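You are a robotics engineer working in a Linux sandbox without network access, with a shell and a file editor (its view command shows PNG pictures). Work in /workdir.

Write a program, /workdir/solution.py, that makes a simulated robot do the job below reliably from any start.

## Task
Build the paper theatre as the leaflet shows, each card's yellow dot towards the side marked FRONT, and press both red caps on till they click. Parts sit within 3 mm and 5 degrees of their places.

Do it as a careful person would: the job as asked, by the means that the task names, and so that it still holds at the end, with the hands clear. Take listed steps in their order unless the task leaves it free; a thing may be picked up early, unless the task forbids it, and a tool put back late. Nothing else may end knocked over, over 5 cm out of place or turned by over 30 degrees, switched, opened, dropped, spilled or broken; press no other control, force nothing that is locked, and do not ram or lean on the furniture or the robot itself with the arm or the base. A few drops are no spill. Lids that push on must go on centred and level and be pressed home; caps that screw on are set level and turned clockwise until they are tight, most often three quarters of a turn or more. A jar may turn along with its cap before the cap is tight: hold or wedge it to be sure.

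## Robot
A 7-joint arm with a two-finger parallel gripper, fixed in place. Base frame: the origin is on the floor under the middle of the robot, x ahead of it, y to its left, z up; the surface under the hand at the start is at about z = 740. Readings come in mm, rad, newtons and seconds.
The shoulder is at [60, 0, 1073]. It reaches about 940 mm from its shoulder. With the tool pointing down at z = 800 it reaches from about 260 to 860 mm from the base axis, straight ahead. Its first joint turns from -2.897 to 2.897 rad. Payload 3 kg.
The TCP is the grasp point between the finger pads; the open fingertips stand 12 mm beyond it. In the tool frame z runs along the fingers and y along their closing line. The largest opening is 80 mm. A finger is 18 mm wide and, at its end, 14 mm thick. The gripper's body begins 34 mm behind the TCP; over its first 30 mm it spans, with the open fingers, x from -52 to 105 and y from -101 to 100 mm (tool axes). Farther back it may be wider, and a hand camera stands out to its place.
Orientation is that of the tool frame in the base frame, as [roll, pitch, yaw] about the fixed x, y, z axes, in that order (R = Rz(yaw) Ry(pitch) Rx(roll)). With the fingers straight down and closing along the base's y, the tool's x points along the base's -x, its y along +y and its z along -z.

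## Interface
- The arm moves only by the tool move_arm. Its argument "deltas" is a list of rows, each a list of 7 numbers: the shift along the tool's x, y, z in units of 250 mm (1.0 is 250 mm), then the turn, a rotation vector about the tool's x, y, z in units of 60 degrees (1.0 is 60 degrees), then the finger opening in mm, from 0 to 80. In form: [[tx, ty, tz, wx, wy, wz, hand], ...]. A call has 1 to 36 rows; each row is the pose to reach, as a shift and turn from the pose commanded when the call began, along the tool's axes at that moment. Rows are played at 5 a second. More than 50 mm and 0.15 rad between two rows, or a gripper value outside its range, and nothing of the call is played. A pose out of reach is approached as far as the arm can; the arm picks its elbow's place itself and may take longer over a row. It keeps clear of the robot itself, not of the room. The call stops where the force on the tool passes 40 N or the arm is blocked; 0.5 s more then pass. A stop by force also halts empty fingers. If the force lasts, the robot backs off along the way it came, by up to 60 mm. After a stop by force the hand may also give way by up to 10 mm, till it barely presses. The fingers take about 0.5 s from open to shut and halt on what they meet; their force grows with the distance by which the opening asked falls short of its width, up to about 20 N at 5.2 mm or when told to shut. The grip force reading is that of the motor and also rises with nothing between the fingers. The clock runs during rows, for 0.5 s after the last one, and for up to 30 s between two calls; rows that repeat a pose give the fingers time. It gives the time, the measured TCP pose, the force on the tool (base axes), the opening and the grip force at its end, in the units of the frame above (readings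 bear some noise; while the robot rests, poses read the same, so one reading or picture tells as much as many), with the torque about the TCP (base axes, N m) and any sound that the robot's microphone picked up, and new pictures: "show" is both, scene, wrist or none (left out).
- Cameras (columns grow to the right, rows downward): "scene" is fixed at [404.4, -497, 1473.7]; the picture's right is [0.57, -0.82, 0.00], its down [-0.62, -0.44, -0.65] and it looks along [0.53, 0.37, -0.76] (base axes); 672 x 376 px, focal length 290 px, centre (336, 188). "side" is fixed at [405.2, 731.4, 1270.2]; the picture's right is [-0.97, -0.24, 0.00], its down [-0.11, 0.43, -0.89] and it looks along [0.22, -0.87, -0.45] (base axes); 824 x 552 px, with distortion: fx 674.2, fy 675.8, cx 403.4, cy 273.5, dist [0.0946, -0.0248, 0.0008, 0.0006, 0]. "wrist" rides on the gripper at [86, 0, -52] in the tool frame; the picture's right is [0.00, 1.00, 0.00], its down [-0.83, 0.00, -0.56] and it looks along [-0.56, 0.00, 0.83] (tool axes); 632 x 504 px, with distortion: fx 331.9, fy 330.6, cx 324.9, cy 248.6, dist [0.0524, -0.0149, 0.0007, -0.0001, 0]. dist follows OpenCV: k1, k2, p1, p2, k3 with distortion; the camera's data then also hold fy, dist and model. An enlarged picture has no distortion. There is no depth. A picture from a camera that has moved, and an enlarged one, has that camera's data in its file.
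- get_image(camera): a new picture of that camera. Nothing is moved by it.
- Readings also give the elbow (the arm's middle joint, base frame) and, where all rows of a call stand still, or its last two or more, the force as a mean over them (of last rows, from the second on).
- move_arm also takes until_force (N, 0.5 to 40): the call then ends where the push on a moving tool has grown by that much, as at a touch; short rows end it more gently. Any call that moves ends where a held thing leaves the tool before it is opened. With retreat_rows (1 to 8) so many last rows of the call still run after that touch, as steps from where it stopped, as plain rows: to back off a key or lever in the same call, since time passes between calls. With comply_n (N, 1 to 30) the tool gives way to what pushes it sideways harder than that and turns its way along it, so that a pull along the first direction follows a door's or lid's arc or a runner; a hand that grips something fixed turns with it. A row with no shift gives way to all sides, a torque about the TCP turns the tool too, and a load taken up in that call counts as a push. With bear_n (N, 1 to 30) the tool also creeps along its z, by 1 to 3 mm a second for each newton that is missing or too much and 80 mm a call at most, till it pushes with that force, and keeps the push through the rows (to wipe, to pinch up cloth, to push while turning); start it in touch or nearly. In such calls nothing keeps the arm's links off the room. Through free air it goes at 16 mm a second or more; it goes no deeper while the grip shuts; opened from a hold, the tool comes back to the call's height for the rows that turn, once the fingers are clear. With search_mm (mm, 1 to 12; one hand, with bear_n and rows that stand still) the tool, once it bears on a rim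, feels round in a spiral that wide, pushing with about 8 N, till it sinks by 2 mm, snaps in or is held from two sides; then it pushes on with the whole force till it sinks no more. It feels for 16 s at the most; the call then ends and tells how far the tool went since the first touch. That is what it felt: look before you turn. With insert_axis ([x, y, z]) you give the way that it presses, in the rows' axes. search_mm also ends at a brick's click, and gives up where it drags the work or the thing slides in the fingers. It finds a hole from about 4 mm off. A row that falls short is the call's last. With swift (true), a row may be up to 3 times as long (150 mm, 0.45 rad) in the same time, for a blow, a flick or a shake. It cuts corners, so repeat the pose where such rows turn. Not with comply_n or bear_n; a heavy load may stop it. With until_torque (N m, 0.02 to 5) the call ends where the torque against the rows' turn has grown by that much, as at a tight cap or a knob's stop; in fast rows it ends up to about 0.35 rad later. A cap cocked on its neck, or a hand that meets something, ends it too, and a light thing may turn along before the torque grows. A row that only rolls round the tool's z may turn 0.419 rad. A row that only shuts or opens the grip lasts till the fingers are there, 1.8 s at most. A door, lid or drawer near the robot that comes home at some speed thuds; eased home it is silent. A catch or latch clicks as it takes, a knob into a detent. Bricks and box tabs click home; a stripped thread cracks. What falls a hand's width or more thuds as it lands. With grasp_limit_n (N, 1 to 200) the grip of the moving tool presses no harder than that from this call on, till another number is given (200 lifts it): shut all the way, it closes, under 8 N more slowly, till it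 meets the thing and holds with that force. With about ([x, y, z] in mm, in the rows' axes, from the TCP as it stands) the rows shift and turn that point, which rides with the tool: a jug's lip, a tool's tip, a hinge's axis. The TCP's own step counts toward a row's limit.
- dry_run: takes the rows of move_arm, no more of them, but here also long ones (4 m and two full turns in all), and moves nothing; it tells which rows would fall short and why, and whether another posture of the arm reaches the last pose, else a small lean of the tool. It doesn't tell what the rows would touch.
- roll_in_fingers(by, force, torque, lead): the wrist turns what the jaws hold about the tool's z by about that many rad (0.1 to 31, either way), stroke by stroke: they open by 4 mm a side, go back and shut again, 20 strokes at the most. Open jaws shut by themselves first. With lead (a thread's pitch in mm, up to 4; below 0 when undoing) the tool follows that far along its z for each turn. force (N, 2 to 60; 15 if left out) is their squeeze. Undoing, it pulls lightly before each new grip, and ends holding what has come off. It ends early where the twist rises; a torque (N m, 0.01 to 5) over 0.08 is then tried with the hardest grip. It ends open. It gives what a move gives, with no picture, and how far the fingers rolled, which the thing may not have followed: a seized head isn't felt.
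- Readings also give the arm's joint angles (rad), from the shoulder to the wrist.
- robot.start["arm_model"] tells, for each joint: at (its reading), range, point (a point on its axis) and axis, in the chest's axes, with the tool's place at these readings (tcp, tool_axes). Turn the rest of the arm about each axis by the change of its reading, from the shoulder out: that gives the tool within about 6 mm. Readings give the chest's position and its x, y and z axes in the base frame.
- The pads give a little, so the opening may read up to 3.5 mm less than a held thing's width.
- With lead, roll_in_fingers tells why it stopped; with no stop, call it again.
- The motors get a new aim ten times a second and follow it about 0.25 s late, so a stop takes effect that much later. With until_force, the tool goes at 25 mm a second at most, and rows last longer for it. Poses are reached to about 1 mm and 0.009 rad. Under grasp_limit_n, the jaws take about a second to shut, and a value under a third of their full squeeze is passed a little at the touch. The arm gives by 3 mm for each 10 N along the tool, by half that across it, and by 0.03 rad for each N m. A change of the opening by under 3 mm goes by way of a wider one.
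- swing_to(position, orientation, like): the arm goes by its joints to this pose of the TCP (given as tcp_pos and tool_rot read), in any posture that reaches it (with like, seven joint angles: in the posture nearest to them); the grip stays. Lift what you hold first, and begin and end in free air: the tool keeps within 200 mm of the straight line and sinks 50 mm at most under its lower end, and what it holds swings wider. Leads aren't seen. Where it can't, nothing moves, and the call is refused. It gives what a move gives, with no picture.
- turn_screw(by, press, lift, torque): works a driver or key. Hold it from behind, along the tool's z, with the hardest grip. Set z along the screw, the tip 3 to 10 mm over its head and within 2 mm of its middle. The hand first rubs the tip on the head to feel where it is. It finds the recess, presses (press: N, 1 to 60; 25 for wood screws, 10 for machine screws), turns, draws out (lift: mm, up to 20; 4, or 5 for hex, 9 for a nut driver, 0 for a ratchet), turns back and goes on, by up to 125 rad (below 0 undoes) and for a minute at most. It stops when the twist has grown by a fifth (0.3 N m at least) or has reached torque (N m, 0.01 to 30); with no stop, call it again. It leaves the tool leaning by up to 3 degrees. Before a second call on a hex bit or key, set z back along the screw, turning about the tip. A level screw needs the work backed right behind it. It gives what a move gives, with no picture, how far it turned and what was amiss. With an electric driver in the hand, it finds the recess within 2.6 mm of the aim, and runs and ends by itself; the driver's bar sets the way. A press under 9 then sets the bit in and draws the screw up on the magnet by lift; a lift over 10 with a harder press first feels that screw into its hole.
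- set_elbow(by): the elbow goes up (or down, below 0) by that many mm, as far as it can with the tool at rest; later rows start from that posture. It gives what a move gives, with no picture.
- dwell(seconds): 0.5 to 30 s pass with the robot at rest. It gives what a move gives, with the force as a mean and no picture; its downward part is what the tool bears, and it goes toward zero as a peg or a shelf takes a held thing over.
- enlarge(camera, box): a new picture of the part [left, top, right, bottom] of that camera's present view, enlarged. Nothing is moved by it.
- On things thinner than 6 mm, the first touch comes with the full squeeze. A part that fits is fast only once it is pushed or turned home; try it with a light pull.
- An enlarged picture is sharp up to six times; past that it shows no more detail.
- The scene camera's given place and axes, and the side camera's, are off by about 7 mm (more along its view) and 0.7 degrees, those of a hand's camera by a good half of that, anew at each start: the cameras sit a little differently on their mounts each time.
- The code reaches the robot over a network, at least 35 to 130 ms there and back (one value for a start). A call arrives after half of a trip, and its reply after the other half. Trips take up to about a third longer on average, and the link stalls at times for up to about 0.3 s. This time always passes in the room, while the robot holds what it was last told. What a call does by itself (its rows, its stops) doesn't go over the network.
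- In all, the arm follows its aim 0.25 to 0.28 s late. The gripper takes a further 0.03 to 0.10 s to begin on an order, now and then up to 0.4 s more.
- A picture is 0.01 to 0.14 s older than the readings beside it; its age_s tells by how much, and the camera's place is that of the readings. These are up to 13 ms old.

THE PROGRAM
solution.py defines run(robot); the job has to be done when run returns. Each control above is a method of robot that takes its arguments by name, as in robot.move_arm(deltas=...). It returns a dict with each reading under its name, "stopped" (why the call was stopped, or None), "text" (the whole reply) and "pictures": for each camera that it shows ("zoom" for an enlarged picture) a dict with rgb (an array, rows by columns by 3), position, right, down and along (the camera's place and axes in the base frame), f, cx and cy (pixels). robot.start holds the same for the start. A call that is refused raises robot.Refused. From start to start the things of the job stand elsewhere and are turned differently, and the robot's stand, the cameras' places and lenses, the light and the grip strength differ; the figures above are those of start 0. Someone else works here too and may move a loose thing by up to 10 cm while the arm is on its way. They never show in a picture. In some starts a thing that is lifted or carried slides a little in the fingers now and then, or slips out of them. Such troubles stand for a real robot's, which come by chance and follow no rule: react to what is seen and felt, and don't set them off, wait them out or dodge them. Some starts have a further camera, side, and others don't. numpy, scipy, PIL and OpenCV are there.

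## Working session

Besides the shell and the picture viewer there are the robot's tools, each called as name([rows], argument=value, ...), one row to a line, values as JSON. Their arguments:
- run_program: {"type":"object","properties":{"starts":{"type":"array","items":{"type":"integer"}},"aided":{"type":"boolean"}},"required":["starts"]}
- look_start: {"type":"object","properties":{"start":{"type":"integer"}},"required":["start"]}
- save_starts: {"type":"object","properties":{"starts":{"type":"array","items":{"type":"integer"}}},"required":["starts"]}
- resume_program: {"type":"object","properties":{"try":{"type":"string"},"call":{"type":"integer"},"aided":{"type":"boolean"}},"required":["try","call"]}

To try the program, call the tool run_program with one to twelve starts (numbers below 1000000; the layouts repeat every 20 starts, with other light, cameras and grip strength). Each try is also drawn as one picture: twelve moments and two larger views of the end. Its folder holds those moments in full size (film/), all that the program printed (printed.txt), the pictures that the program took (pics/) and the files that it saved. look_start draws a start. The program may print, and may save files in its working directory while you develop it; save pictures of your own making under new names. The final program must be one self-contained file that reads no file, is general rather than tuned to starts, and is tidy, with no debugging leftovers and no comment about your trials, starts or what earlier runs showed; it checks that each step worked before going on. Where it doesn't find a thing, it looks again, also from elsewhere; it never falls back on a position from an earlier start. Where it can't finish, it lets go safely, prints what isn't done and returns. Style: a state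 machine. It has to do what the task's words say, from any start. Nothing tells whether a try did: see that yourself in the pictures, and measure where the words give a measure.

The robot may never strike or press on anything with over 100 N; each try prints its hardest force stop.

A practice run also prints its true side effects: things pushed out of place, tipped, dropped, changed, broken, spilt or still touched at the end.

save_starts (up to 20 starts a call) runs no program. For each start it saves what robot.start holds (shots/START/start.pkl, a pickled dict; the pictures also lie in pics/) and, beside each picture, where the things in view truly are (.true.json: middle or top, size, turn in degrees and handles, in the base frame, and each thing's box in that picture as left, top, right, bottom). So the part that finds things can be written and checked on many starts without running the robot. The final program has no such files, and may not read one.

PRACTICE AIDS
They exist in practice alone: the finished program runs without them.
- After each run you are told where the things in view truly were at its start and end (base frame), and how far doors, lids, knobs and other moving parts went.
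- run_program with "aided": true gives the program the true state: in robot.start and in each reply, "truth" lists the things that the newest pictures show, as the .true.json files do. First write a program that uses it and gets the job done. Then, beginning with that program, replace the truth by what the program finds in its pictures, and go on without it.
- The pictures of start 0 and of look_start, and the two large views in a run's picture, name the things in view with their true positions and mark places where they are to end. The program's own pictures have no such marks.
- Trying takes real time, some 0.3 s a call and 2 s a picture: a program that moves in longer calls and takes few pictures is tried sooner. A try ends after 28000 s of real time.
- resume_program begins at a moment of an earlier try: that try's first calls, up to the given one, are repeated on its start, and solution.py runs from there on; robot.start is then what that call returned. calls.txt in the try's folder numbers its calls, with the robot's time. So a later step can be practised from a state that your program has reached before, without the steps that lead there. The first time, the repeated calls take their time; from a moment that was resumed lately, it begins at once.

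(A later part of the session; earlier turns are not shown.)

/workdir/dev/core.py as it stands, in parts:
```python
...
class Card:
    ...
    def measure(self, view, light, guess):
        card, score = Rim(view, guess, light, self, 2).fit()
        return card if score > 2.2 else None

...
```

```bash
cd /workdir && sed -n 700,1100p dev/core.py; cat dev/harness.py; cat dev/mk.py
```

```text
        if not self.go(*goals, **options):
            raise Setback(f"the arm was stopped: {self.reply['stopped'] or 'it fell short'}")

    def feel_for_hole(self):
        """Feels round, pushing down, until what is held sinks."""
        self.go(rest=10, bear_n=5, search_mm=5, insert_axis=(-self.aim[2, :3]).tolist())
        self.aim = self.tool

    def set_fingers(self, opening):
        self.opening = float(opening)
        self.go(rest=3)

# ------------------------------------------------------------------------------------------------ the job


class Builder:
    """The state machine: each state is a method that returns the next one."""

    CLEAR = 165.0
    OVERVIEW = hand((-30, 0, 290), 0, 10)
    SIDE_VIEWS = [hand((-90, 230, 240)), hand((0, 0, 230), 90, 10), hand((0, 0, 230), -90, 10), hand((-90, -230, 240))]
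    CHECKPOINTS = [hand((-50, 0, 230), 0, 5), hand((-80, 0, 260))]

    def __init__(self, robot):
        self.robot, self.arm = robot, Arm(robot)
        self.todo = [Card(slot, *card) for slot, card in enumerate(CARDS)] + [Roof(), Cap("left cap", 1), Cap("right cap", -1)]
        self.done = []
        self.mount = inv(self.arm.tool) @ View(robot.start["pictures"]["wrist"]).camera
        self.board = self.case = shift(z=BOARD_TOP)
        self.light = None   # the mat's log colour, known once the camera is calibrated
        self.origin = None  # the part's pose on the board, where it was found
        self.held = None    # the part's pose in the tool's frame, while it is held
        self.grip = self.seat = None
        self.carried = False  # the part has been taken up since its seat was last looked at
        self.setbacks = 0

    @property
    def part(self):
        return self.todo[0]

    def run(self):
        state = self.find_board
        while state:
            try:
                state = state()
            except (Setback, self.robot.Refused) as reason:
                state = self.give_up if state == self.give_up else self.retry(self.find_board, reason)
                if self.setbacks > 12:
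                    break
        print("not done: " + ", ".join(part.name for part in self.todo) if self.todo else "the theatre is built")

    def retry(self, state, reason):
        print(f"{self.part.name if self.todo else 'end'}: {reason}")
        self.setbacks += 1
        return state if self.setbacks <= 8 else self.give_up

    # ---- shared steps

    def holding(self):
        return self.held is not None and self.arm.gap > max(0.5, self.grip.width - 5)

    def travel(self, goal):
        """Goes up, across and down to a tool pose, with the hand and its load clear of all that is on the board."""
        def raised(tool):
            lowest = apply(tool, self.arm.BODY)[:, 2].min() - 20
            lowest = min(lowest, tool[2, 3] - 15, np.inf if self.held is None else (tool @ self.held)[2, 3])
            return self.arm.drawn_in(shift(z=max(0, self.board[2, 3] + self.CLEAR - lowest)) @ tool)

        self.arm.move(raised(self.arm.aim), raised(goal), goal)

    def snap(self):
        """A picture from the hand's camera."""
        self.arm.go(rest=1, show="wrist")
        view = View(self.arm.reply["pictures"]["wrist"])
        view.tool, view.gap = self.arm.tool, self.arm.gap
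        view.camera = view.tool @ self.mount
        view.blocks = [(view.tool, block(0, side * (view.gap / 2 + 17), 9, 17, 11, -70)) for side in (1, -1)]
        return view

    def look(self, viewpoint=None, placed=(), board_needed=True):
        """A picture, from where the hand is or from a viewpoint on the board, in which the board is located anew."""
        if viewpoint is not None:
            self.travel(self.arm.drawn_in(self.board @ viewpoint))
        view = self.snap()
        parts = [(self.board @ part.seats[0], part) for part in (*self.done, *placed)]
        parts += [(view.tool @ self.held, self.part)] if self.holding() else []
        fingers = view.blocks
        view.blocks = fingers + [(frame, box) for frame, part in parts for box in part.solids]
        stages = [(ALL_EDGES, reach) for reach in (4, 2, 1)]
        board, _, support = fit_edges([view], self.board, stages, (1, 1, 0.3, 0.001, 0.001, 0.004), CASE_SOLIDS)
        if support > 0.25:
            self.board = board
            self.case = fit_edges([view], board, [(CASE_EDGES, 1)], (0.5, 0.5, 0, 0, 0, 0.005), CASE_SOLIDS)[0]
        elif board_needed:
            raise Setback("the board is not where it was")
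        view.blocks = fingers
        return view

    def plan(self, origins):
        """Chooses the piece, the grip and the seat that the arm reaches best, with the hand clear at both ends."""
        part, best = self.part, np.inf

        def cost(place, grip, lift):
            tool = place @ grip.tool
            strain = max(self.arm.strain(self.board @ shift(z=z) @ tool) for z in (0, lift))
            if strain >= best:
                return np.inf
            sweep = np.linspace(grip.width / 2, grip.width / 2 + part.room + 14, 8)
            fingers = grid((-9, -3, 3, 9), np.r_[sweep, -sweep], (12, 0, -15)).reshape(-1, 3)
            free = min(clearance(apply(tool, self.arm.BODY), for_body + LEAFLET) - 6,
                       clearance(apply(tool, fingers), for_fingers) - 1.5)
            return np.inf if free < -3 else strain + 10 * max(0, -free) + 0.1 * abs(np.degrees(heading_of(tool)))

        for origin in origins:
            for_body, for_fingers = part.obstacles([other for other in origins if other is not origin])
            for grip in sorted(part.grips(), key=lambda grip: grip.cost):
                to_pick = grip.cost + cost(origin, grip, part.pull) if grip.cost < best else np.inf
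                for seat in part.seats if to_pick < best else ():
                    total = to_pick + cost(seat, grip, self.CLEAR - seat[2, 3])
                    if total < best:
                        best, self.origin, self.grip, self.seat = total, origin, grip, seat
        return best < np.inf

    def over(self, place, height):
        """The tool pose that holds the part with its underside at this height over a place in the base frame."""
        return place @ shift(z=height - (inv(self.board) @ place)[2, 3]) @ inv(self.held)

    def height(self):
        """How far the held part is over its seat."""
        return (inv(self.case @ self.seat) @ self.arm.tool @ self.held)[2, 3]

    def let_go(self):
        self.arm.set_fingers(self.grip.width + 14)
        self.held = None
        self.arm.move(shift(z=30) @ self.arm.aim, step=10)

    # ---- states

    def find_board(self):
        """Looks for the board with the fixed camera."""
        arm = self.arm
        self.travel(arm.drawn_in(shift(z=max(0, BOARD_TOP + 290 - arm.aim[2, 3])) @ arm.aim))
        score, board = spot_board(View(self.robot.get_image(camera="scene")["pictures"]["scene"]))
        if score < 0.8:
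            return self.look_round
        self.board = board
        return self.locate_board

    def look_round(self):
        """Looks for the board with the hand's camera, from high up on all sides."""
        found = []
        for bearing in (-70, -35, 0, 35, 70):
            self.travel(spin(rad(bearing)) @ hand((420, 0, BOARD_TOP + 400)))
            found.append(spot_board(self.snap()))
        score, board = max(found, key=lambda sighting: sighting[0])
        if score < 0.6:
            return self.retry(self.find_board, "the board was not found")
        self.board = board
        return self.locate_board

    def locate_board(self):
        """Locates the board from over it."""
        self.travel(self.arm.drawn_in(self.board @ self.OVERVIEW))
        views = [self.snap()]
        score, board = spot_board(views[0])
        if score < 0.6:
            return self.retry(self.look_round, "the board is not where it was seen")
        self.board = board
        stages = [(BOARD_EDGES, reach) for reach in (24, 16, 8, 4)] + [(ALL_EDGES, reach) for reach in (2.5, 1.5, 1)]
        if self.light is None:
            return self.calibrate(views, stages)
        self.board = fit_edges(views, board, stages, (10, 10, 1, 0.002, 0.002, 0.03), CASE_SOLIDS)[0]
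        self.case = self.board
        return self.align if self.holding() else self.search

    def calibrate(self, views, stages):
        """Locates the board and the hand's camera together, from five sides."""
        for viewpoint in self.SIDE_VIEWS:
            self.travel(self.arm.drawn_in(self.board @ viewpoint))
            views.append(self.snap())
        self.board, change, support = fit_edges(views, self.board, stages, (10, 10, 1, 0.002, 0.002, 0.03), CASE_SOLIDS,
                                                (5, 5, 10, 0.01, 0.01, 0.01))
        if support < 0.35:
            raise Setback("the pictures of the board do not agree")
        self.mount = self.mount @ change
        places = grid(np.arange(-90, 150, 5), np.arange(-105, 106, 5), 0)
        places = apply(self.board, places[~inside(places, CASE_SOLIDS[0], 15)])
        case = [(self.board, block(0, 0, CASE_HALF, WALL_OUT, WALL_TOP))]
        self.light = np.nanmedian(np.concatenate(
            [view.colours(places[~hidden(places, view.camera[:3, 3], case)]) for view in views]), 0)
        return self.search

    def search(self):
        """Looks for the next part from one viewpoint after another; one that was carried may be in its seat."""
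        self.held, self.arm.opening = None, 80.0
        if self.carried:
            return self.check
        problem = "it was not found"
        for viewpoint in self.part.viewpoints:
            view = self.look(viewpoint)
            origins = [inv(self.board) @ found for found in self.part.find(view, self.board, self.light)]
            if self.plan(origins):
                return self.pick
            if origins:
                problem = "there is no way to grip it"
        self.setbacks += 3
        return self.retry(self.find_board, problem)

    def pick(self):
        """Looks again from just over the part, goes down and grips it."""
        arm, part = self.arm, self.part
        arm.opening = float(self.grip.width + 2 * part.room)
        self.travel(self.board @ shift(z=part.approach) @ self.origin @ self.grip.tool)
        view = self.look(board_needed=False)
        found = part.confirm(view, self.board, self.light, self.board @ self.origin)
        if found is None:
            return self.retry(self.search, "it is not where it was seen")
        self.origin = inv(self.board) @ found
        goal = found @ self.grip.tool
        if not (arm.go(shift(z=part.approach - 8) @ goal, shift(z=8) @ goal, step=4, until_force=5)
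                and arm.go(goal, step=1.2, until_force=5)):
            arm.move(shift(z=part.approach) @ arm.aim, step=10)
            return self.retry(self.search, "the fingers met something on the way down")
        miss = (inv(arm.tool) @ goal)[:3, 3]
        self.held = shift(miss[0], 0, miss[2]) @ inv(self.grip.tool)
        arm.set_fingers(0)
        if not self.holding() or arm.gap > self.grip.width + 2:
            self.let_go()
            return self.retry(self.search, "the fingers did not close on it")
        return self.carry

    def carry(self):
        """Draws the part straight up and takes it over its seat."""
        self.carried, self.arm.clicked = True, False
        try:
            self.arm.move(shift(z=18) @ self.arm.aim, step=4)
            self.arm.move(self.board @ shift(z=self.part.pull) @ self.origin @ self.grip.tool, step=20)
            self.travel(self.over(self.case @ self.seat, self.CLEAR))
        except Setback:
            if self.holding():
                raise
        return self.align

    def align(self):
        """Measures the part in the fingers and the case under it, until the one is over its seat in the other."""
        for attempt in range(6):
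            if not self.holding():
                self.held = None
                return self.retry(self.search, "it has left the fingers")
            goal = self.over(self.case @ self.seat, self.part.mouth + 25 + 8 * (attempt // 2))
            self.arm.go(goal, step=6)
            view = self.look()
            measured = self.part.measure(view, self.light, view.tool @ self.held) if self.holding() else None
            if measured is not None:
                self.held = inv(view.tool) @ measured
                if distance(goal, self.over(self.case @ self.seat, self.part.mouth + 25 + 8 * (attempt // 2))) < 3:
                    return self.insert
        return self.retry(self.align, "it could not be measured in the fingers")

    def insert(self):
        """Lowers the part, slowest where it enters, until it meets something; that has to be its seat."""
        arm, part, seat = self.arm, self.part, self.case @ self.seat
        bottom, arm.clicked = self.seat[2, 3] - 5, False
        entered = max(bottom, part.mouth - 14)
        free = (arm.go(self.over(seat, part.mouth + 12), step=3, until_force=5)
                and arm.go(self.over(seat, entered), step=1, until_force=5))
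        if free and entered > bottom:
            arm.go(self.over(seat, bottom), step=3, until_force=5, comply_n=1.5)
        if isinstance(part, Cap) and self.holding() and part.slack < self.height() < 17:
            arm.feel_for_hole()
        short = self.height()
        if self.holding() and short < part.slack:
            return self.press if isinstance(part, Cap) else self.release
        arm.go(shift(z=part.mouth + 20 - self.seat[2, 3] - short) @ arm.aim, step=4)
        return self.retry(self.align, f"it stopped {short:.0f} mm short of its seat")

    def press(self):
        """Presses the held cap down, a little harder each time, until it clicks."""
        for _ in range(8):
            if self.arm.clicked or self.arm.reply["ft_force"][2] > 16:
                break
            self.arm.go(shift(z=-1.2) @ self.arm.aim, step=0.6)
        return self.release

    def release(self):
        self.let_go()
        return self.check

    def check(self):
        """Looks whether the part sits in its place. If not, or if it is a cap that has not clicked, it is redone."""
        part, self.arm.opening = self.part, 80.0
        for viewpoint in self.CHECKPOINTS:
            view = self.look(viewpoint, [part])
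            seen = part.check(view, self.case, self.light)
            if seen is not None and distance(seen, self.case @ part.seats[0]) < 3:
                break
        else:
            self.carried = False
            return self.retry(self.search, "it is not in its place")
        if isinstance(part, Cap) and not self.arm.clicked:
            return self.retry(self.pick if self.plan([inv(self.board) @ seen]) else self.give_up, "it did not click")
        self.done.append(self.todo.pop(0))
        self.carried, self.setbacks = False, 0
        return self.search if self.todo else None

    def give_up(self):
        """Sets a held part down where it came from and leaves the hand clear."""
        self.setbacks += 1
        if self.holding():
            origin = self.board @ self.origin
            self.travel(self.over(origin, self.part.pull))
            self.arm.go(self.over(origin, -4), step=4, until_force=5)
            self.let_go()
        self.held = None
        self.travel(self.arm.drawn_in(shift(z=60) @ self.arm.aim))


def run(robot):
    Builder(robot).run()


# ================================================================= practice harness (not part of the final file)
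import pickle as _pk, time as _tm
_log = open("log.txt", "w"); _views = []; _last = {}
np.set_printoptions(precision=1, suppress=True, linewidth=250)
def L(*x): _log.write(" ".join(map(str, x)) + "\n"); _log.flush()
def _six(D): return np.r_[D[:3, 3], np.degrees(turn_of(D))].round(1)
def _wrap(cls, name, after=None, before=None):
    f = getattr(cls, name)
    def g(self, *a, **k):
        if before: before(self, *a, **k)
        r = f(self, *a, **k)
        if after: after(self, r, *a, **k)
        return r
    g.__name__ = name
    setattr(cls, name, g)
for _s in "find_board look_round locate_board calibrate search pick carry align insert press release check give_up".split():
    _wrap(Builder, _s, before=lambda b, *a, _s=_s: (_last.update(b=b, state=_s), L("==", _s, b.part.name if b.todo else "", "t", b.arm.reply["time_s"], "cpu %.0f" % _tm.process_time())))
_wrap(Builder, "retry", before=lambda b, s, r: L("  !! RETRY", b.part.name if b.todo else "", r))
_wrap(Builder, "plan", lambda b, r, o: o and L("  plan", len(o), r and (_six(b.origin), round(np.degrees(heading_of(b.grip.tool))), round(np.degrees(np.arcsin(b.grip.tool[2, 0]))), round(np.degrees(heading_of(b.seat @ b.grip.tool))))))
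_wrap(Builder, "calibrate", lambda b, r, *a: L("  mount", _six(b.mount), "board", _six(b.board), "wood", b.light.round(2).tolist()))
def _go(a, ok, *g, **k):
    r = a.reply; b = _last.get("b"); heard = [l for l in r["text"].splitlines() if "heard" in l]
    if g or heard or r["stopped"] or a.opening == 0 and "show" not in k:
        e = _six(inv(g[-1]) @ a.tool) if g else ""
        L("    go", (inv(b.board) @ a.tool)[:3, 3], "err", e, "gap", a.gap, r["grip_force"], "F", r["ft_force"], "j7 %.2f" % r["joint angles"][6], (r["stopped"] or "")[:60], *heard)
_wrap(Arm, "go", _go)
def _snap(b, v):
    p = dict(b.arm.reply["pictures"]["wrist"]); rgb = p.pop("rgb"); t = b.arm.reply.get("truth"); t = t["things"] if isinstance(t, dict) else t
    p.update(tag=_last["state"], part=b.part.name, tool=v.tool, gap=v.gap, B=b.board, mount=b.mount, wood=b.light, held=b.held, origin=b.origin, truth=t,
             png=cv2.imencode(".jpg", rgb[:, :, ::-1], [cv2.IMWRITE_JPEG_QUALITY, 96, cv2.IMWRITE_JPEG_SAMPLING_FACTOR, cv2.IMWRITE_JPEG_SAMPLING_FACTOR_444])[1])
    _last["truth"] = t
    with open("views.pks", "ab") as f: _pk.dump(p, f)
    _views.append(0)
_wrap(Builder, "snap", _snap)
_fe = fit_edges
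def fit_edges(views, body, stages, *a, **k):
    r = _fe(views, body, stages, *a, **k)
    if stages[-1][0] is ALL_EDGES: L("   #%d board" % (len(_views) - 1), _six(inv(body) @ r[0]), "support %.2f" % r[2])
    elif stages[-1][0] is CASE_EDGES: L("      case", _six(inv(body) @ r[0])[[0, 1, 5]], "support %.2f" % r[2])
    else: L("      shape support %.2f" % r[2])
    return r
_sb = spot_board
def spot_board(v):
    r = _sb(v); L("   spot %.2f" % r[0], _six(r[1])); return r
_wrap(Rim, "__init__", lambda s, r, *a: L("      rim offset", s.offset, "strength %.2f" % s.strength))
_wrap(Rim, "fit", lambda s, r: L("      rim score %.2f" % r[1]))
def _tr(p, r):
    ts = [t for t in _last.get("truth") or [] if (p.name if "cap" not in p.name else "cap") in t["name"]]
    if not ts or r is None: return ""
    t = min(ts, key=lambda t: norm(t["centre"] - r[:3, 3])); z = {Card: 52, Roof: 12, Cap: 10}[type(p)]
    return f"truth {apply(inv(r), t['centre']) - (0, 0, z)} tilt {t['tilt']}"
for _c in (Card, Roof, Cap):
    _wrap(_c, "find", lambda p, r, v, board, *a: L("      find", *[f"{_six(inv(board) @ q)} {_tr(p, q)}" for q in r]))
    for _m in ("confirm",):
        _wrap(_c, _m, lambda p, r, v, board, *a, _m=_m: L("     ", _m, None if r is None else _six(inv(board) @ r), _tr(p, r)))
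    _wrap(_c, "measure", lambda p, r, v, w, g: L("      measure", None if r is None else _six(inv(g) @ r), _tr(p, r)))
_wrap(Builder, "insert", lambda b, r: L("      HEIGHT %.1f" % b.height()) if b.held is not None and r.__name__ != "align" else 0)

# ---- call counting, state dumps, resume
class _Counted:
    def __init__(s, robot): s.__dict__.update(r=robot, n=0)
    def __getattr__(s, k):
        a = getattr(s.r, k)
        if k in ("start", "Refused"): return a
        def f(**kw):
            s.__dict__["n"] += 1
            return a(**kw)
        return f
def _dump(b, name):
    d = {k: v for k, v in b.__dict__.items() if k not in ("robot", "arm", "todo", "done", "grip")}
    d["grip"] = b.grip and tuple(b.grip); d["ndone"] = len(b.done)
    arm = {k: v for k, v in b.arm.__dict__.items() if k in ("aim", "doubt", "opening", "clicked")}
    L("   call", b.robot.n)
    with open("states.pks", "ab") as f: _pk.dump((b.robot.n, name, d, arm), f)
for _s in "find_board search pick carry align insert press release check give_up".split():
    _wrap(Builder, _s, before=lambda b, *a, _s=_s: _dump(b, _s))
RESUME = None
def restore(robot):
    st = _pk.loads(RESUME); robot = _Counted(robot); robot.__dict__["n"] = st[0]
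    start = robot.start
    if "wrist" not in start.get("pictures", {}):
        start["pictures"] = robot.r.get_image(camera="wrist")["pictures"]; robot.__dict__["n"] += 1
    b = Builder(robot); d = dict(st[2]); n = d.pop("ndone"); d["grip"] = d["grip"] and Grip(*d["grip"])
    b.__dict__.update(d); b.done, b.todo = b.todo[:n], b.todo[n:]; b.arm.__dict__.update(st[3])
    _last.update(b=b, state=st[1])
    return b, st[1]
def run(robot):
    if RESUME is None: return Builder(_Counted(robot)).run()
    b, name = restore(robot)
    if "experiment" in globals(): return experiment(b)
    first = Builder.find_board
    def once(self):
        Builder.find_board = first
        return getattr(self, name)
    Builder.find_board = once
    b.run()
"""mk.py [final] | mk.py RUN CALL [experiment.py]"""
import sys,pickle
s=open('/workdir/dev/core.py').read()
a=sys.argv[1:]
if a!=['final']: s+=open('/workdir/dev/harness.py').read()
if len(a)>=2:
    f=open(f'/workdir/runs/{a[0]}/states.pks','rb'); got=None
    while True:
        try: st=pickle.load(f)
        except EOFError: break
        if st[0]==int(a[1]) and (got is None or len(a)>3 and st[1]==a[3]): got=st
    print(got[:2]); s+='\nRESUME = %r\n'%pickle.dumps(got)
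    if len(a)>2 and a[2]!='-': s+=open(a[2]).read()
compile(s,'solution.py','exec'); open('/workdir/solution.py','w').write(s); print(len(s.splitlines()),'lines')
```

```bash
cd /workdir && sed -i 's/return card if score > 2.2 else None/return card if score > 1.7 else None/' dev/core.py && python dev/mk.py && cat dev/stats.py && ls runs | tail -20 && du -sh runs
```

```text
1116 lines
import re,glob,sys
import numpy as np
pat=sys.argv[1:] or ['0']
for f in sorted(glob.glob('/workdir/runs/*/log.txt')):
    run=f.split('/')[-2]
    if not any(run.startswith(p) for p in pat): continue
    part='';o=[];H=[];sup=[];rim=[];rs=[];sh=[];grip=[];snap=[];feel=0;state=''
    for l in open(f):
        if l.startswith('=='): w=l.split(); state=w[1]; part=w[2][:5]
        elif 'measure [' in l:
            v=np.array(re.search(r'\[(.*?)\]',l).group(1).split(),float)
            if np.linalg.norm(v[:3])>2.8 or np.abs(v[3:]).max()>1.5: o.append('%s(%.0f,%.0f,%.0f°)'%(part,v[1] if part!='roof' else v[0],v[2],v[3:][np.abs(v[3:]).argmax()]))
        elif 'measure None' in l: o.append(part+'(None)')
        elif 'HEIGHT' in l: H.append(float(l.split()[1]))
        elif ' board [' in l and 'support' in l: sup.append(float(l.split()[-1]))
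        elif 'rim offset' in l and state=='pick': rim.append(float(l.split()[-1]))
        elif 'rim score' in l: rs.append(float(l.split()[-1]))
        elif 'shape support' in l and state!='search': sh.append(float(l.split()[-1]))
        elif 'it sank' in l or 'felt' in l: feel+=1
        if l.startswith('    go') and state=='carry' and 'card' not in l: grip.append(float(re.search(r'gap \S+ (\S+)',l).group(1))) if re.search(r'gap \S+ [\d.]+ F',l) else 0
    if H: print(run[:3],run[9:],'H %.1f..%.1f'%(min(H),max(H)),'sup %.2f rim %.2f/%.1f shape %.2f'%(min(sup),min(rim or [9]),min(rs or [9]),min(sh or [9])),'grip %.0f'%min(grip or [0]),'feel',feel,*o)
026_start15
026_start16
026_start17
026_start4
027_start21
027_start23
027_start25
027_start26
027_start27
027_start29
027_start34
027_start37
032_start101
032_start108
032_start26
032_start49
032_start54
032_start70
032_start87
032_start91
1.5G	runs
```

run_program(starts=[120,121,122,123,124,125,126,127,128,129])

```text
start 120: the program ran to its end; ended at 513 s after 244 calls; force stops 0; side effects: none; picture: runs/033_start120/film.png
truly, at the start (base frame, mm): window card middle [636.0, 270.0, 801.0], turned -90.0 degrees; fence card middle [553.0, 135.0, 801.0], turned -90.0 degrees; fir tree card middle [553.0, -195.0, 801.0], turned -90.0 degrees; cottage card middle [638.0, -195.0, 801.0], turned -90.0 degrees; snow hill card middle [553.0, 270.0, 801.0], turned -90.0 degrees; mountain card middle [638.0, 135.0, 801.0], turned -90.0 degrees; cloud card middle [553.0, -330.0, 801.0], turned -90.0 degrees; night sky card middle [638.0, -330.0, 801.0], turned -90.0 degrees; theatre roof middle [730.0, -230.0, 761.0], turned -90.0 degrees; pin cap middle [718.0, 205.0, 759.0], turned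 90.0 degrees; pin cap middle [718.0, 140.0, 759.0], turned 90.0 degrees; theatre case middle [628.0, -30.0, 817.0], turned -90.0 degrees; paper theatre board middle [658.0, -30.0, 751.0], turned -90.0 degrees
truly, at the end (base frame, mm): window card middle [583.0, -30.0, 815.0], turned -90.0 degrees; fence card middle [596.0, -29.0, 815.0], turned -90.0 degrees; fir tree card middle [609.0, -29.0, 815.0], turned -90.0 degrees; cottage card middle [622.0, -30.0, 815.0], turned -90.0 degrees; snow hill card middle [635.0, -30.0, 815.0], turned -90.0 degrees; mountain card middle [648.0, -29.0, 815.0], turned -90.0 degrees; cloud card middle [661.0, -29.0, 815.0], turned -90.0 degrees; night sky card middle [674.0, -29.0, 815.0], turned -90.0 degrees; theatre roof middle [629.0, -30.0, 881.0], turned -90.0 degrees; pin cap middle [628.0, 31.0, 886.0], turned 90.0 degrees; pin cap middle [629.0, -90.0, 886.0], turned 88.0 degrees; theatre case middle [628.0, -29.0, 817.0], turned -90.0 degrees; paper theatre board middle [658.0, -30.0, 751.0], turned -90.0 degrees; paper theatre leaflet middle [924.0, 0.0, 873.0], turned -91.0 degrees
roof: it stopped 3 mm short of its seat
the theatre is built

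start 121: the program ran to its end; ended at 519 s after 244 calls; force stops 0; side effects: none; picture: runs/033_start121/film.png
truly, at the start (base frame, mm): window card middle [636.0, 220.0, 801.0], turned -90.0 degrees; fence card middle [553.0, 85.0, 801.0], turned -90.0 degrees; fir tree card middle [553.0, -245.0, 801.0], turned -90.0 degrees; cottage card middle [638.0, -245.0, 801.0], turned -90.0 degrees; snow hill card middle [553.0, 220.0, 801.0], turned -90.0 degrees; mountain card middle [638.0, 85.0, 801.0], turned -90.0 degrees; cloud card middle [553.0, -380.0, 801.0], turned -90.0 degrees; night sky card middle [638.0, -380.0, 801.0], turned -90.0 degrees; theatre roof middle [730.0, -280.0, 761.0], turned -90.0 degrees; pin cap middle [718.0, 155.0, 759.0], turned 90.0 degrees; pin cap middle [735.0, 78.0, 759.0], turned 72.0 degrees
truly, at the end (base frame, mm): window card middle [583.0, -79.0, 815.0], turned -90.0 degrees; fence card middle [596.0, -80.0, 815.0], turned -90.0 degrees; fir tree card middle [609.0, -80.0, 815.0], turned -90.0 degrees; cottage card middle [622.0, -80.0, 815.0], turned -90.0 degrees; snow hill card middle [635.0, -79.0, 815.0], turned -90.0 degrees; mountain card middle [648.0, -79.0, 815.0], turned -90.0 degrees; cloud card middle [661.0, -80.0, 815.0], turned -90.0 degrees; night sky card middle [674.0, -80.0, 815.0], turned -90.0 degrees; theatre roof middle [629.0, -80.0, 881.0], turned -90.0 degrees; pin cap middle [628.0, -19.0, 886.0], turned 90.0 degrees; pin cap middle [628.0, -141.0, 886.0], turned 72.0 degrees; theatre case middle [628.0, -80.0, 817.0], turned -90.0 degrees; paper theatre board middle [658.0, -80.0, 751.0], turned -90.0 degrees; paper theatre leaflet middle [925.0, -119.0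, 873.0], turned -87.0 degrees
window card: it stopped 49 mm short of its seat
the theatre is built

start 122: the program ran to its end; ended at 564 s after 255 calls; force stops 0; side effects: none; picture: runs/033_start122/film.png
truly, at the start (base frame, mm): window card middle [365.0, 605.0, 801.0], turned -45.0 degrees; fence card middle [402.0, 451.0, 801.0], turned -45.0 degrees; fir tree card middle [635.0, 218.0, 801.0], turned -45.0 degrees; cottage card middle [695.0, 278.0, 801.0], turned -45.0 degrees; snow hill card middle [306.0, 547.0, 801.0], turned -45.0 degrees; mountain card middle [462.0, 511.0, 801.0], turned -45.0 degrees; cloud card middle [730.0, 122.0, 801.0], turned -45.0 degrees; night sky card middle [791.0, 182.0, 801.0], turned -45.0 degrees; theatre roof middle [785.0, 318.0, 761.0], turned -45.0 degrees; pin cap middle [469.0, 617.0, 759.0], turned 135.0 degrees; pin cap middle [504.0, 572.0, 759.0], turned -64.0 degrees
truly, at the end (base frame, mm): window card middle [539.0, 356.0, 815.0], turned -45.0 degrees; fence card middle [548.0, 365.0, 815.0], turned -45.0 degrees; fir tree card middle [557.0, 374.0, 815.0], turned -45.0 degrees; cottage card middle [567.0, 383.0, 815.0], turned -45.0 degrees; snow hill card middle [576.0, 392.0, 815.0], turned -45.0 degrees; mountain card middle [584.0, 402.0, 815.0], turned -45.0 degrees; cloud card middle [594.0, 411.0, 815.0], turned -45.0 degrees; night sky card middle [604.0, 419.0, 815.0], turned -45.0 degrees; theatre roof middle [572.0, 388.0, 881.0], turned -45.0 degrees; pin cap middle [528.0, 431.0, 886.0], turned 135.0 degrees; pin cap middle [614.0, 345.0, 886.0], turned -7.0 degrees; theatre case middle [571.0, 388.0, 817.0], turned -45.0 degrees; paper theatre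 board middle [593.0, 409.0, 751.0], turned -45.0 degrees; paper theatre leaflet middle [809.0, 566.0, 873.0], turned -49.0 degrees
mountain card: it stopped 8 mm short of its seat
roof: the fingers did not close on it
the theatre is built

start 123: the program ran to its end; ended at 508 s after 236 calls; force stops 0; side effects: none; picture: runs/033_start123/film.png
truly, at the start (base frame, mm): window card middle [294.0, 676.0, 801.0], turned -45.0 degrees; fence card middle [331.0, 522.0, 801.0], turned -45.0 degrees; fir tree card middle [564.0, 288.0, 801.0], turned -45.0 degrees; cottage card middle [624.0, 349.0, 801.0], turned -45.0 degrees; snow hill card middle [235.0, 617.0, 801.0], turned -45.0 degrees; mountain card middle [391.0, 582.0, 801.0], turned -45.0 degrees; cloud card middle [660.0, 193.0, 801.0], turned -45.0 degrees; night sky card middle [720.0, 253.0, 801.0], turned -45.0 degrees; theatre roof middle [714.0, 389.0, 761.0], turned -45.0 degrees; pin cap middle [398.0, 688.0, 759.0], turned 135.0 degrees; pin cap middle [438.0, 665.0, 759.0], turned -161.0 degrees
truly, at the end (base frame, mm): window card middle [469.0, 426.0, 815.0], turned -45.0 degrees; fence card middle [478.0, 435.0, 815.0], turned -45.0 degrees; fir tree card middle [486.0, 444.0, 815.0], turned -45.0 degrees; cottage card middle [495.0, 454.0, 815.0], turned -45.0 degrees; snow hill card middle [505.0, 463.0, 815.0], turned -45.0 degrees; mountain card middle [514.0, 472.0, 815.0], turned -45.0 degrees; cloud card middle [523.0, 481.0, 815.0], turned -45.0 degrees; night sky card middle [533.0, 490.0, 815.0], turned -45.0 degrees; theatre roof middle [500.0, 458.0, 881.0], turned -45.0 degrees; pin cap middle [457.0, 501.0, 886.0], turned 135.0 degrees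; pin cap middle [544.0, 415.0, 886.0], turned -161.0 degrees; theatre case middle [500.0, 458.0, 817.0], turned -45.0 degrees; paper theatre board middle [522.0, 479.0, 751.0], turned -45.0 degrees; paper theatre leaflet middle [714.0, 631.0, 873.0], turned -46.0 degrees
the theatre is built

start 124: the program ran to its end; ended at 526 s after 242 calls; force stops 0; side effects: none; picture: runs/033_start124/film.png
truly, at the start (base frame, mm): window card middle [636.0, 170.0, 801.0], turned -90.0 degrees; fence card middle [553.0, 35.0, 801.0], turned -90.0 degrees; fir tree card middle [553.0, -295.0, 801.0], turned -90.0 degrees; cottage card middle [638.0, -295.0, 801.0], turned -90.0 degrees; snow hill card middle [553.0, 170.0, 801.0], turned -90.0 degrees; mountain card middle [638.0, 35.0, 801.0], turned -90.0 degrees; cloud card middle [553.0, -430.0, 801.0], turned -90.0 degrees; night sky card middle [638.0, -430.0, 801.0], turned -90.0 degrees; theatre roof middle [714.0, -412.0, 761.0], turned 93.0 degrees; pin cap middle [718.0, 105.0, 759.0], turned 90.0 degrees; pin cap middle [718.0, 40.0, 759.0], turned 90.0 degrees; theatre case middle [628.0, -130.0, 817.0], turned -90.0 degrees; paper theatre board middle [658.0, -130.0, 751.0], turned -90.0 degrees
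truly, at the end (base frame, mm): window card middle [582.0, -130.0, 815.0], turned -90.0 degrees; fence card middle [596.0, -130.0, 815.0], turned -90.0 degrees; fir tree card middle [608.0, -131.0, 815.0], turned -90.0 degrees; cottage card middle [621.0, -130.0, 815.0], turned -90.0 degrees; snow hill card middle [635.0, -130.0, 815.0], turned -90.0 degrees; mountain card middle [647.0, -129.0, 815.0], turned -90.0 degrees; cloud card middle [661.0, -130.0, 815.0], turned -90.0 degrees; night sky card middle [673.0, -130.0, 815.0], turned -90.0 degrees; theatre roof middle [629.0, -129.0, 881.0], turned 90.0 degrees; pin cap middle [628.0, -69.0, 886.0], turned 90.0 degrees; pin cap middle [628.0, -191.0, 886.0], turned 90.0 degrees; theatre case middle [628.0, -130.0, 817.0], turned -90.0 degrees; paper theatre board middle [658.0, -130.0, 751.0], turned -90.0 degrees; paper theatre leaflet middle [900.0, -119.0, 873.0], turned -90.0 degrees
night sky card: it stopped 5 mm short of its seat
the theatre is built

start 125: the program ran to its end; ended at 519 s after 235 calls; force stops 0; side effects: none; picture: runs/033_start125/film.png
truly, at the start (base frame, mm): window card middle [636.0, 170.0, 801.0], turned -90.0 degrees; fence card middle [553.0, 35.0, 801.0], turned -90.0 degrees; fir tree card middle [553.0, -295.0, 801.0], turned -90.0 degrees; cottage card middle [638.0, -295.0, 801.0], turned -90.0 degrees; snow hill card middle [553.0, 170.0, 801.0], turned -90.0 degrees; mountain card middle [638.0, 35.0, 801.0], turned -90.0 degrees; cloud card middle [553.0, -430.0, 801.0], turned -90.0 degrees; night sky card middle [638.0, -430.0, 801.0], turned -90.0 degrees; theatre roof middle [730.0, -330.0, 761.0], turned -90.0 degrees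; pin cap middle [732.0, 103.0, 759.0], turned 75.0 degrees; pin cap middle [718.0, 40.0, 759.0], turned 90.0 degrees; theatre case middle [628.0, -130.0, 817.0], turned -90.0 degrees
truly, at the end (base frame, mm): window card middle [583.0, -130.0, 815.0], turned -90.0 degrees; fence card middle [596.0, -130.0, 815.0], turned -90.0 degrees; fir tree card middle [609.0, -130.0, 815.0], turned -90.0 degrees; cottage card middle [622.0, -130.0, 815.0], turned -90.0 degrees; snow hill card middle [635.0, -130.0, 815.0], turned -90.0 degrees; mountain card middle [648.0, -130.0, 815.0], turned -90.0 degrees; cloud card middle [661.0, -129.0, 815.0], turned -90.0 degrees; night sky card middle [674.0, -130.0, 815.0], turned -90.0 degrees; theatre roof middle [629.0, -129.0, 881.0], turned -90.0 degrees; pin cap middle [628.0, -69.0, 886.0], turned 74.0 degrees; pin cap middle [628.0, -191.0, 886.0], turned 89.0 degrees; theatre case middle [628.0, -130.0, 817.0], turned -90.0 degrees; paper theatre board middle [658.0, -130.0, 751.0], turned -90.0 degrees; paper theatre leaflet middle [912.0, -114.0, 873.0], turned -91.0 degrees
the theatre is built

start 126: the program ran to its end; ended at 500 s after 237 calls; force stops 0; side effects: none; picture: runs/033_start126/film.png
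truly, at the start (base frame, mm): window card middle [636.0, 120.0, 801.0], turned -90.0 degrees; fence card middle [553.0, -15.0, 801.0], turned -90.0 degrees; fir tree card middle [553.0, -345.0, 801.0], turned -90.0 degrees; cottage card middle [638.0, -345.0, 801.0], turned -90.0 degrees; snow hill card middle [553.0, 120.0, 801.0], turned -90.0 degrees; mountain card middle [638.0, -15.0, 801.0], turned -90.0 degrees; cloud card middle [553.0, -480.0, 801.0], turned -90.0 degrees; night sky card middle [638.0, -480.0, 801.0], turned -90.0 degrees; theatre roof middle [721.0, -350.0, 761.0], turned -90.0 degrees; pin cap middle [718.0, 55.0, 759.0], turned 90.0 degrees; pin cap middle [718.0, -10.0, 759.0], turned 90.0 degrees; theatre case middle [628.0, -180.0, 817.0], turned -90.0 degrees; paper theatre board middle [658.0, -180.0, 751.0], turned -90.0 degrees
truly, at the end (base frame, mm): window card middle [583.0, -180.0, 815.0], turned -90.0 degrees; fence card middle [596.0, -180.0, 815.0], turned -90.0 degrees; fir tree card middle [609.0, -180.0, 815.0], turned -90.0 degrees; cottage card middle [622.0, -181.0, 815.0], turned -90.0 degrees; snow hill card middle [635.0, -180.0, 815.0], turned -90.0 degrees; mountain card middle [648.0, -180.0, 815.0], turned -90.0 degrees; cloud card middle [661.0, -180.0, 815.0], turned -90.0 degrees; night sky card middle [674.0, -180.0, 815.0], turned -90.0 degrees; theatre roof middle [629.0, -180.0, 881.0], turned -90.0 degrees; pin cap middle [628.0, -119.0, 886.0], turned 90.0 degrees; pin cap middle [629.0, -241.0, 886.0], turned 90.0 degrees; theatre case middle [629.0, -180.0, 817.0], turned -90.0 degrees; paper theatre board middle [658.0, -180.0, 751.0], turned -90.0 degrees; paper theatre leaflet middle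 [907.0, -182.0, 873.0], turned -88.0 degrees
the theatre is built

start 127: the program ran to its end; ended at 501 s after 237 calls; force stops 0; side effects: none; picture: runs/033_start127/film.png
truly, at the start (base frame, mm): window card middle [330.0, 641.0, 801.0], turned -45.0 degrees; fence card middle [366.0, 486.0, 801.0], turned -45.0 degrees; fir tree card middle [600.0, 253.0, 801.0], turned -45.0 degrees; cottage card middle [660.0, 313.0, 801.0], turned -45.0 degrees; snow hill card middle [271.0, 582.0, 801.0], turned -45.0 degrees; mountain card middle [426.0, 547.0, 801.0], turned -45.0 degrees; cloud card middle [695.0, 158.0, 801.0], turned -45.0 degrees; night sky card middle [755.0, 218.0, 801.0], turned -45.0 degrees; theatre roof middle [750.0, 354.0, 761.0], turned -45.0 degrees; pin cap middle [433.0, 653.0, 759.0], turned 135.0 degrees; pin cap middle [451.0, 608.0, 759.0], turned -67.0 degrees; theatre case middle [536.0, 423.0, 817.0], turned -45.0 degrees; paper theatre board middle [557.0, 444.0, 751.0], turned -45.0 degrees
truly, at the end (base frame, mm): window card middle [504.0, 391.0, 815.0], turned -45.0 degrees; fence card middle [513.0, 400.0, 815.0], turned -45.0 degrees; fir tree card middle [523.0, 409.0, 815.0], turned -45.0 degrees; cottage card middle [531.0, 418.0, 815.0], turned -45.0 degrees; snow hill card middle [541.0, 427.0, 815.0], turned -45.0 degrees; mountain card middle [550.0, 437.0, 815.0], turned -45.0 degrees; cloud card middle [559.0, 446.0, 815.0], turned -45.0 degrees; night sky card middle [568.0, 456.0, 815.0], turned -45.0 degrees; theatre roof middle [537.0, 424.0, 881.0], turned -45.0 degrees; pin cap middle [493.0, 466.0, 886.0], turned 136.0 degrees; pin cap middle [579.0, 380.0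, 886.0], turned -65.0 degrees; theatre case middle [536.0, 423.0, 817.0], turned -45.0 degrees; paper theatre board middle [557.0, 444.0, 751.0], turned -45.0 degrees; paper theatre leaflet middle [765.0, 614.0, 873.0], turned -48.0 degrees
the theatre is built

start 128: the program ran to its end; ended at 521 s after 236 calls; force stops 0; side effects: none; picture: runs/033_start128/film.png
truly, at the start (base frame, mm): window card middle [330.0, 641.0, 801.0], turned -45.0 degrees; fence card middle [366.0, 486.0, 801.0], turned -45.0 degrees; fir tree card middle [600.0, 253.0, 801.0], turned -45.0 degrees; cottage card middle [660.0, 313.0, 801.0], turned -45.0 degrees; snow hill card middle [271.0, 582.0, 801.0], turned -45.0 degrees; mountain card middle [426.0, 547.0, 801.0], turned -45.0 degrees; cloud card middle [695.0, 158.0, 801.0], turned -45.0 degrees; night sky card middle [755.0, 218.0, 801.0], turned -45.0 degrees; theatre roof middle [750.0, 354.0, 761.0], turned -45.0 degrees; pin cap middle [433.0, 653.0, 759.0], turned 135.0 degrees; pin cap middle [479.0, 607.0, 759.0], turned 135.0 degrees; theatre case middle [536.0, 423.0, 817.0], turned -45.0 degrees; paper theatre board middle [557.0, 444.0, 751.0], turned -45.0 degrees
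truly, at the end (base frame, mm): window card middle [504.0, 391.0, 815.0], turned -45.0 degrees; fence card middle [514.0, 400.0, 815.0], turned -45.0 degrees; fir tree card middle [523.0, 409.0, 815.0], turned -45.0 degrees; cottage card middle [532.0, 418.0, 815.0], turned -45.0 degrees; snow hill card middle [541.0, 428.0, 815.0], turned -45.0 degrees; mountain card middle [550.0, 437.0, 815.0], turned -45.0 degrees; cloud card middle [559.0, 446.0, 815.0], turned -45.0 degrees; night sky card middle [569.0, 455.0, 815.0], turned -45.0 degrees; theatre roof middle [536.0, 424.0, 881.0], turned -45.0 degrees; pin cap middle [493.0, 466.0, 886.0], turned 135.0 degrees; pin cap middle [580.0, 380.0, 886.0], turned 134.0 degrees; theatre case middle [537.0, 423.0, 817.0], turned -45.0 degrees; paper theatre board middle [557.0, 444.0, 751.0], turned -45.0 degrees; paper theatre leaflet middle [740.0, 630.0, 873.0], turned -48.0 degrees
the theatre is built

start 129: the program ran to its end; ended at 505 s after 238 calls; force stops 0; side effects: none; picture: runs/033_start129/film.png
truly, at the start (base frame, mm): window card middle [330.0, 641.0, 801.0], turned -45.0 degrees; fence card middle [366.0, 486.0, 801.0], turned -45.0 degrees; fir tree card middle [600.0, 253.0, 801.0], turned -45.0 degrees; cottage card middle [660.0, 313.0, 801.0], turned -45.0 degrees; snow hill card middle [271.0, 582.0, 801.0], turned -45.0 degrees; mountain card middle [426.0, 547.0, 801.0], turned -45.0 degrees; cloud card middle [695.0, 158.0, 801.0], turned -45.0 degrees; night sky card middle [755.0, 218.0, 801.0], turned -45.0 degrees; theatre roof middle [750.0, 354.0, 761.0], turned -45.0 degrees; pin cap middle [433.0, 653.0, 759.0], turned 135.0 degrees; pin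 cap middle [479.0, 607.0, 759.0], turned 135.0 degrees
truly, at the end (base frame, mm): window card middle [504.0, 391.0, 815.0], turned -45.0 degrees; fence card middle [513.0, 399.0, 815.0], turned -45.0 degrees; fir tree card middle [521.0, 410.0, 815.0], turned -45.0 degrees; cottage card middle [531.0, 418.0, 815.0], turned -45.0 degrees; snow hill card middle [539.0, 428.0, 815.0], turned -45.0 degrees; mountain card middle [549.0, 437.0, 815.0], turned -45.0 degrees; cloud card middle [558.0, 446.0, 815.0], turned -45.0 degrees; night sky card middle [567.0, 455.0, 815.0], turned -45.0 degrees; theatre roof middle [536.0, 423.0, 881.0], turned -45.0 degrees; pin cap middle [492.0, 466.0, 886.0], turned 135.0 degrees; pin cap middle [579.0, 380.0, 886.0], turned 134.0 degrees; theatre case middle [535.0, 423.0, 817.0], turned -45.0 degrees; paper theatre board middle [557.0, 444.0, 751.0], turned -45.0 degrees; paper theatre leaflet middle [731.0, 657.0, 873.0], turned -45.0 degrees
the theatre is built
```

```bash
cd /workdir && python dev/stats.py 033; ls runs/033_start120; for s in 120 121; do echo ---- $s; grep -n -B22 -A16 "RETRY" runs/033_start$s/log.txt | cut -c1-230; done
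```

```text
033 120 H 0.0..2.0 sup 0.49 rim 0.63/2.5 shape 0.77 grip 26 feel 0 night(-6,-4,-2°) roof(0,-3,-0°)
033 121 H -0.2..1.9 sup 0.45 rim 0.69/3.3 shape 0.68 grip 20 feel 0 cloud(4,-3,2°) snow(-7,-5,-4°)
033 122 H -0.1..1.6 sup 0.39 rim 0.70/3.5 shape 0.79 grip 22 feel 0 mount(0,-7,0°) snow(-4,-2,-2°)
033 123 H 0.3..2.1 sup 0.42 rim 0.71/3.1 shape 0.76 grip 43 feel 0
033 124 H -0.4..2.1 sup 0.47 rim 0.49/2.4 shape 0.72 grip 38 feel 0 night(-5,-3,-3°) night(-2,-4,-1°) windo(5,-2,3°)
033 125 H 0.0..2.0 sup 0.49 rim 0.75/3.0 shape 0.67 grip 20 feel 0 fence(-3,-3,-2°)
033 126 H -0.0..1.8 sup 0.50 rim 0.69/3.0 shape 0.75 grip 28 feel 0
033 127 H -0.2..1.8 sup 0.45 rim 0.73/3.7 shape 0.79 grip 26 feel 0
033 128 H 0.0..2.2 sup 0.51 rim 0.69/3.4 shape 0.78 grip 28 feel 0
033 129 H -0.1..2.4 sup 0.41 rim 0.68/3.5 shape 0.80 grip 31 feel 0
calls.txt
film
film.png
log.txt
pics
printed.txt
solution.py
states.pks
views.pks
---- 120
404-      confirm [ 101.9 -200.7    0.5    0.1   -0.2    0.1] 
405-    go [ 101.5 -200.8   28. ] err [ 0.3 -0.1  0.5  0.1  0.1  0.2] gap 69.9 0.0 F [-0.2, -0.1, 0.2] j7 -0.47 
406-    go [ 101.9 -200.4   20.5] err [-0.1  0.3 -0.   0.1  0.1  0.2] gap 69.9 0.1 F [0.4, 0.1, 0.3] j7 -0.47 
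407-    go [ 101.8 -200.3   21. ] err  gap 47.8 26.9 F [0.6, 0.7, 0.7] j7 -0.48 
408-   call 182
409-== carry roof t 407.2 cpu 8
410-    go [ 101.9 -200.6   38.7] err [-0.  -0.  -0.2  0.1  0.1 -0.3] gap 47.8 27.0 F [0.2, 0.2, -0.1] j7 -0.48 
411-    go [ 101.8 -201.7   60.9] err [ 0.  -1.  -0.4  0.1  0.1 -0.3] gap 47.8 27.1 F [-0.1, 0.0, -0.3] j7 -0.47 
412-    go [ -0.8   1.  184.1] err [ 0.8  1.   0.9 -0.1 -0.3 -0.2] gap 47.8 27.5 F [0.6, 0.0, -0.1] j7 -0.11 
413-   call 185
414-== align roof t 412.7 cpu 8
415-    go [ -0.2   0.5 181.4] err [ 0.2  0.5  0.6 -0.1 -0.3 -0.2] gap 47.8 27.5 F [-0.2, -0.1, 0.2] j7 -0.11 
416-   #44 board [-0.1 -0.5  0.1  0.   0.   0.1] support 0.49
417-      case [0.  0.  0.1] support 0.44
418-      shape support 0.92
419-      measure [-0.3 -0.   0.4  0.1 -0.1 -0.2] 
420-   call 187
421-== insert roof t 414.3 cpu 8
422-    go [ -0.2  -0.3 169.4] err [ 0.6 -0.3 -0.8 -0.1 -0.4  0.2] gap 47.8 27.4 F [0.3, 0.7, 0.7] j7 -0.12 
423-    go [ -0.1   0.  143.3] err [ 0.6 -0.  -0.7 -0.3 -0.   0.2] gap 47.8 26.8 F [0.3, -0.3, -0.2] j7 -0.15 
424-    go [ -0.1  -0.2 142.7] err [ 0.6 -0.2 -8.1 -0.1 -0.2  0.2] gap 47.8 27.1 F [0.1, -1.1, -0.5] j7 -0.15 stopped in row 3: the force on the tool changed by as much a
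425-    go [ -0.4  -0.3 176.1] err [ 0.2 -0.1  0.5  0.   0.  -0. ] gap 47.8 27.1 F [0.1, -0.6, -1.2] j7 -0.13 
426:  !! RETRY roof it stopped 3 mm short of its seat
427-   call 191
428-== align roof t 425.4 cpu 8
429-    go [  1.2   0.2 182.4] err [-0.7  0.2 -0.7 -0.1 -0.   0.2] gap 47.8 27.5 F [-0.5, 0.1, -1.0] j7 -0.12 
430-   #45 board [ 0.2  0.  -0.   0.   0.  -0. ] support 0.49
431-      case [0.  0.1 0.1] support 0.43
432-      shape support 0.94
433-      measure [ 0.  -0.  -2.9 -0.1 -0.1  0.1] 
434-   call 193
435-== insert roof t 427.0 cpu 8
436-    go [  0.4   0.1 171.1] err [-0.   0.   0.4 -0.  -0.1  0.1] gap 47.8 27.6 F [0.3, -0.5, -0.9] j7 -0.13 
437-    go [  0.   -0.7 145.9] err [ 0.4 -0.8 -0.4 -0.  -0.3  0.1] gap 47.8 26.8 F [-0.1, -0.1, 0.2] j7 -0.14 
438-    go [  0.3  -0.3 142.9] err [ 0.1 -0.4 -5.4  0.1  0.1 -0. ] gap 47.8 27.2 F [0.1, -0.4, -0.7] j7 -0.14 stopped in row 3: the force on the tool changed by as much a
439-      HEIGHT 0.4
440-   call 196
441-== release roof t 435.5 cpu 8
442-    go [  0.2  -0.5 171.8] err [-0.  -0.2  1.1 -0.  -0.1  0.1] gap 62.2 0.1 F [-0.2, 0.1, -0.4] j7 -0.13 
---- 121
359-    go [  5.9 327.6 110.1] err [ 0.  -0.5  0.2  0.1 -0.1  0.2] gap 23.8 0.0 F [0.6, 1.0, -0.7] j7 1.94 
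360-    go [  6.3 327.5 102.5] err [-0.1 -0.1 -0.2  0.1 -0.1 -0.3] gap 23.8 0.0 F [0.3, -0.9, -0.5] j7 1.93 
361-    go [  6.7 327.5 102.6] err  gap 2.1 19.8 F [1.4, 0.7, 1.0] j7 1.93 
362-   call 163
363-== carry window card t 363.7 cpu 7
364-    go [  6.8 327.5 119.9] err [-0.1  0.4  0.5  0.  -0.1 -0.1] gap 2.0 19.9 F [-0.1, 0.0, -0.3] j7 1.93 
365-    go [  6.1 327.8 222.7] err [ 0.2 -0.3 -0.4  0.1 -0.2 -0.2] gap 2.0 20.1 F [-0.1, -0.5, -0.3] j7 1.94 
366-    go [-45.5  26.6 265.4] err [-0.3  0.   2.1 -0.1 -0.   0.1] gap 2.0 19.6 F [-0.8, 0.7, 0.6] j7 1.47 
367-   call 166
368-== align window card t 370.0 cpu 7
369-    go [-44.7  27.  247.1] err [ 0.1  0.8  0.4 -0.1  0.1  0.1] gap 2.0 19.6 F [0.3, 0.9, -0.6] j7 1.46 
370-   #40 board [-0.3  0.7 -0.2  0.   0.   0. ] support 0.77
371-      case [0.  0.  0.1] support 0.67
372-      rim offset -0.25 strength 0.91
373-      rim score 4.85
374-      measure [-0.2 -0.2  0.4 -0.1 -0.  -0. ] 
375-   call 168
376-== insert window card t 372.1 cpu 7
377-    go [-45.1  26.4 233.9] err [-0.6  0.2  0.2 -0.1 -0.   0.2] gap 2.0 19.8 F [-0.1, 0.2, 0.2] j7 1.46 
378-    go [-45.4  26.8 207.7] err [-0.1 -0.1  0.4 -0.  -0.  -0.2] gap 2.0 19.3 F [-0.7, -0.4, 0.8] j7 1.43 
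379-    go [-45.5  26.7 165. ] err [ -0.2  -0.3 -53.9   0.   -0.   -0.2] gap 2.0 20.4 F [-0.6, -0.6, -0.8] j7 1.40 stopped in row 17: the force on the tool changed by as much 
380-    go [-45.7  26.3 241.8] err [-0.4 -0.1  0.3 -0.1 -0.  -0.1] gap 2.0 19.6 F [0.0, 0.3, 0.6] j7 1.45 
381:  !! RETRY window card it stopped 49 mm short of its seat
382-   call 172
383-== align window card t 388.0 cpu 7
384-    go [-44.8  26.7 247.1] err [-0.3  0.5 -0.  -0.1 -0.   0.2] gap 2.0 20.3 F [0.5, -1.1, -0.2] j7 1.46 
385-   #41 board [-0.2 -0.2 -0.2  0.   0.   0.1] support 0.76
386-      case [ 0.1 -0.   0.2] support 0.68
387-      rim offset 0.25 strength 0.87
388-      rim score 4.46
389-      measure [ 0.3 -0.6  0.9 -1.2 -0.   0. ] 
390-   call 174
391-== insert window card t 389.6 cpu 7
392-    go [-45.3  26.1 234.2] err [ 0.7  0.2 -0.5  0.  -0.1 -0. ] gap 2.0 19.5 F [-0.1, -0.6, 0.9] j7 1.42 
393-    go [-45.3  25.7 207.7] err [ 0.2  0.2  0.   0.  -0.1 -0.1] gap 2.0 20.2 F [-0.5, 0.5, -0.9] j7 1.41 
394-    go [-45.1  25.6 115.5] err [ 0.3  0.4 -4.8  0.  -0.1 -0. ] gap 2.0 19.9 F [-0.5, -0.3, -0.5] j7 1.33 stopped in row 33: the force on the tool changed by as much 
395-      HEIGHT -0.2
396-   call 177
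397-== release window card t 404.4 cpu 7
```

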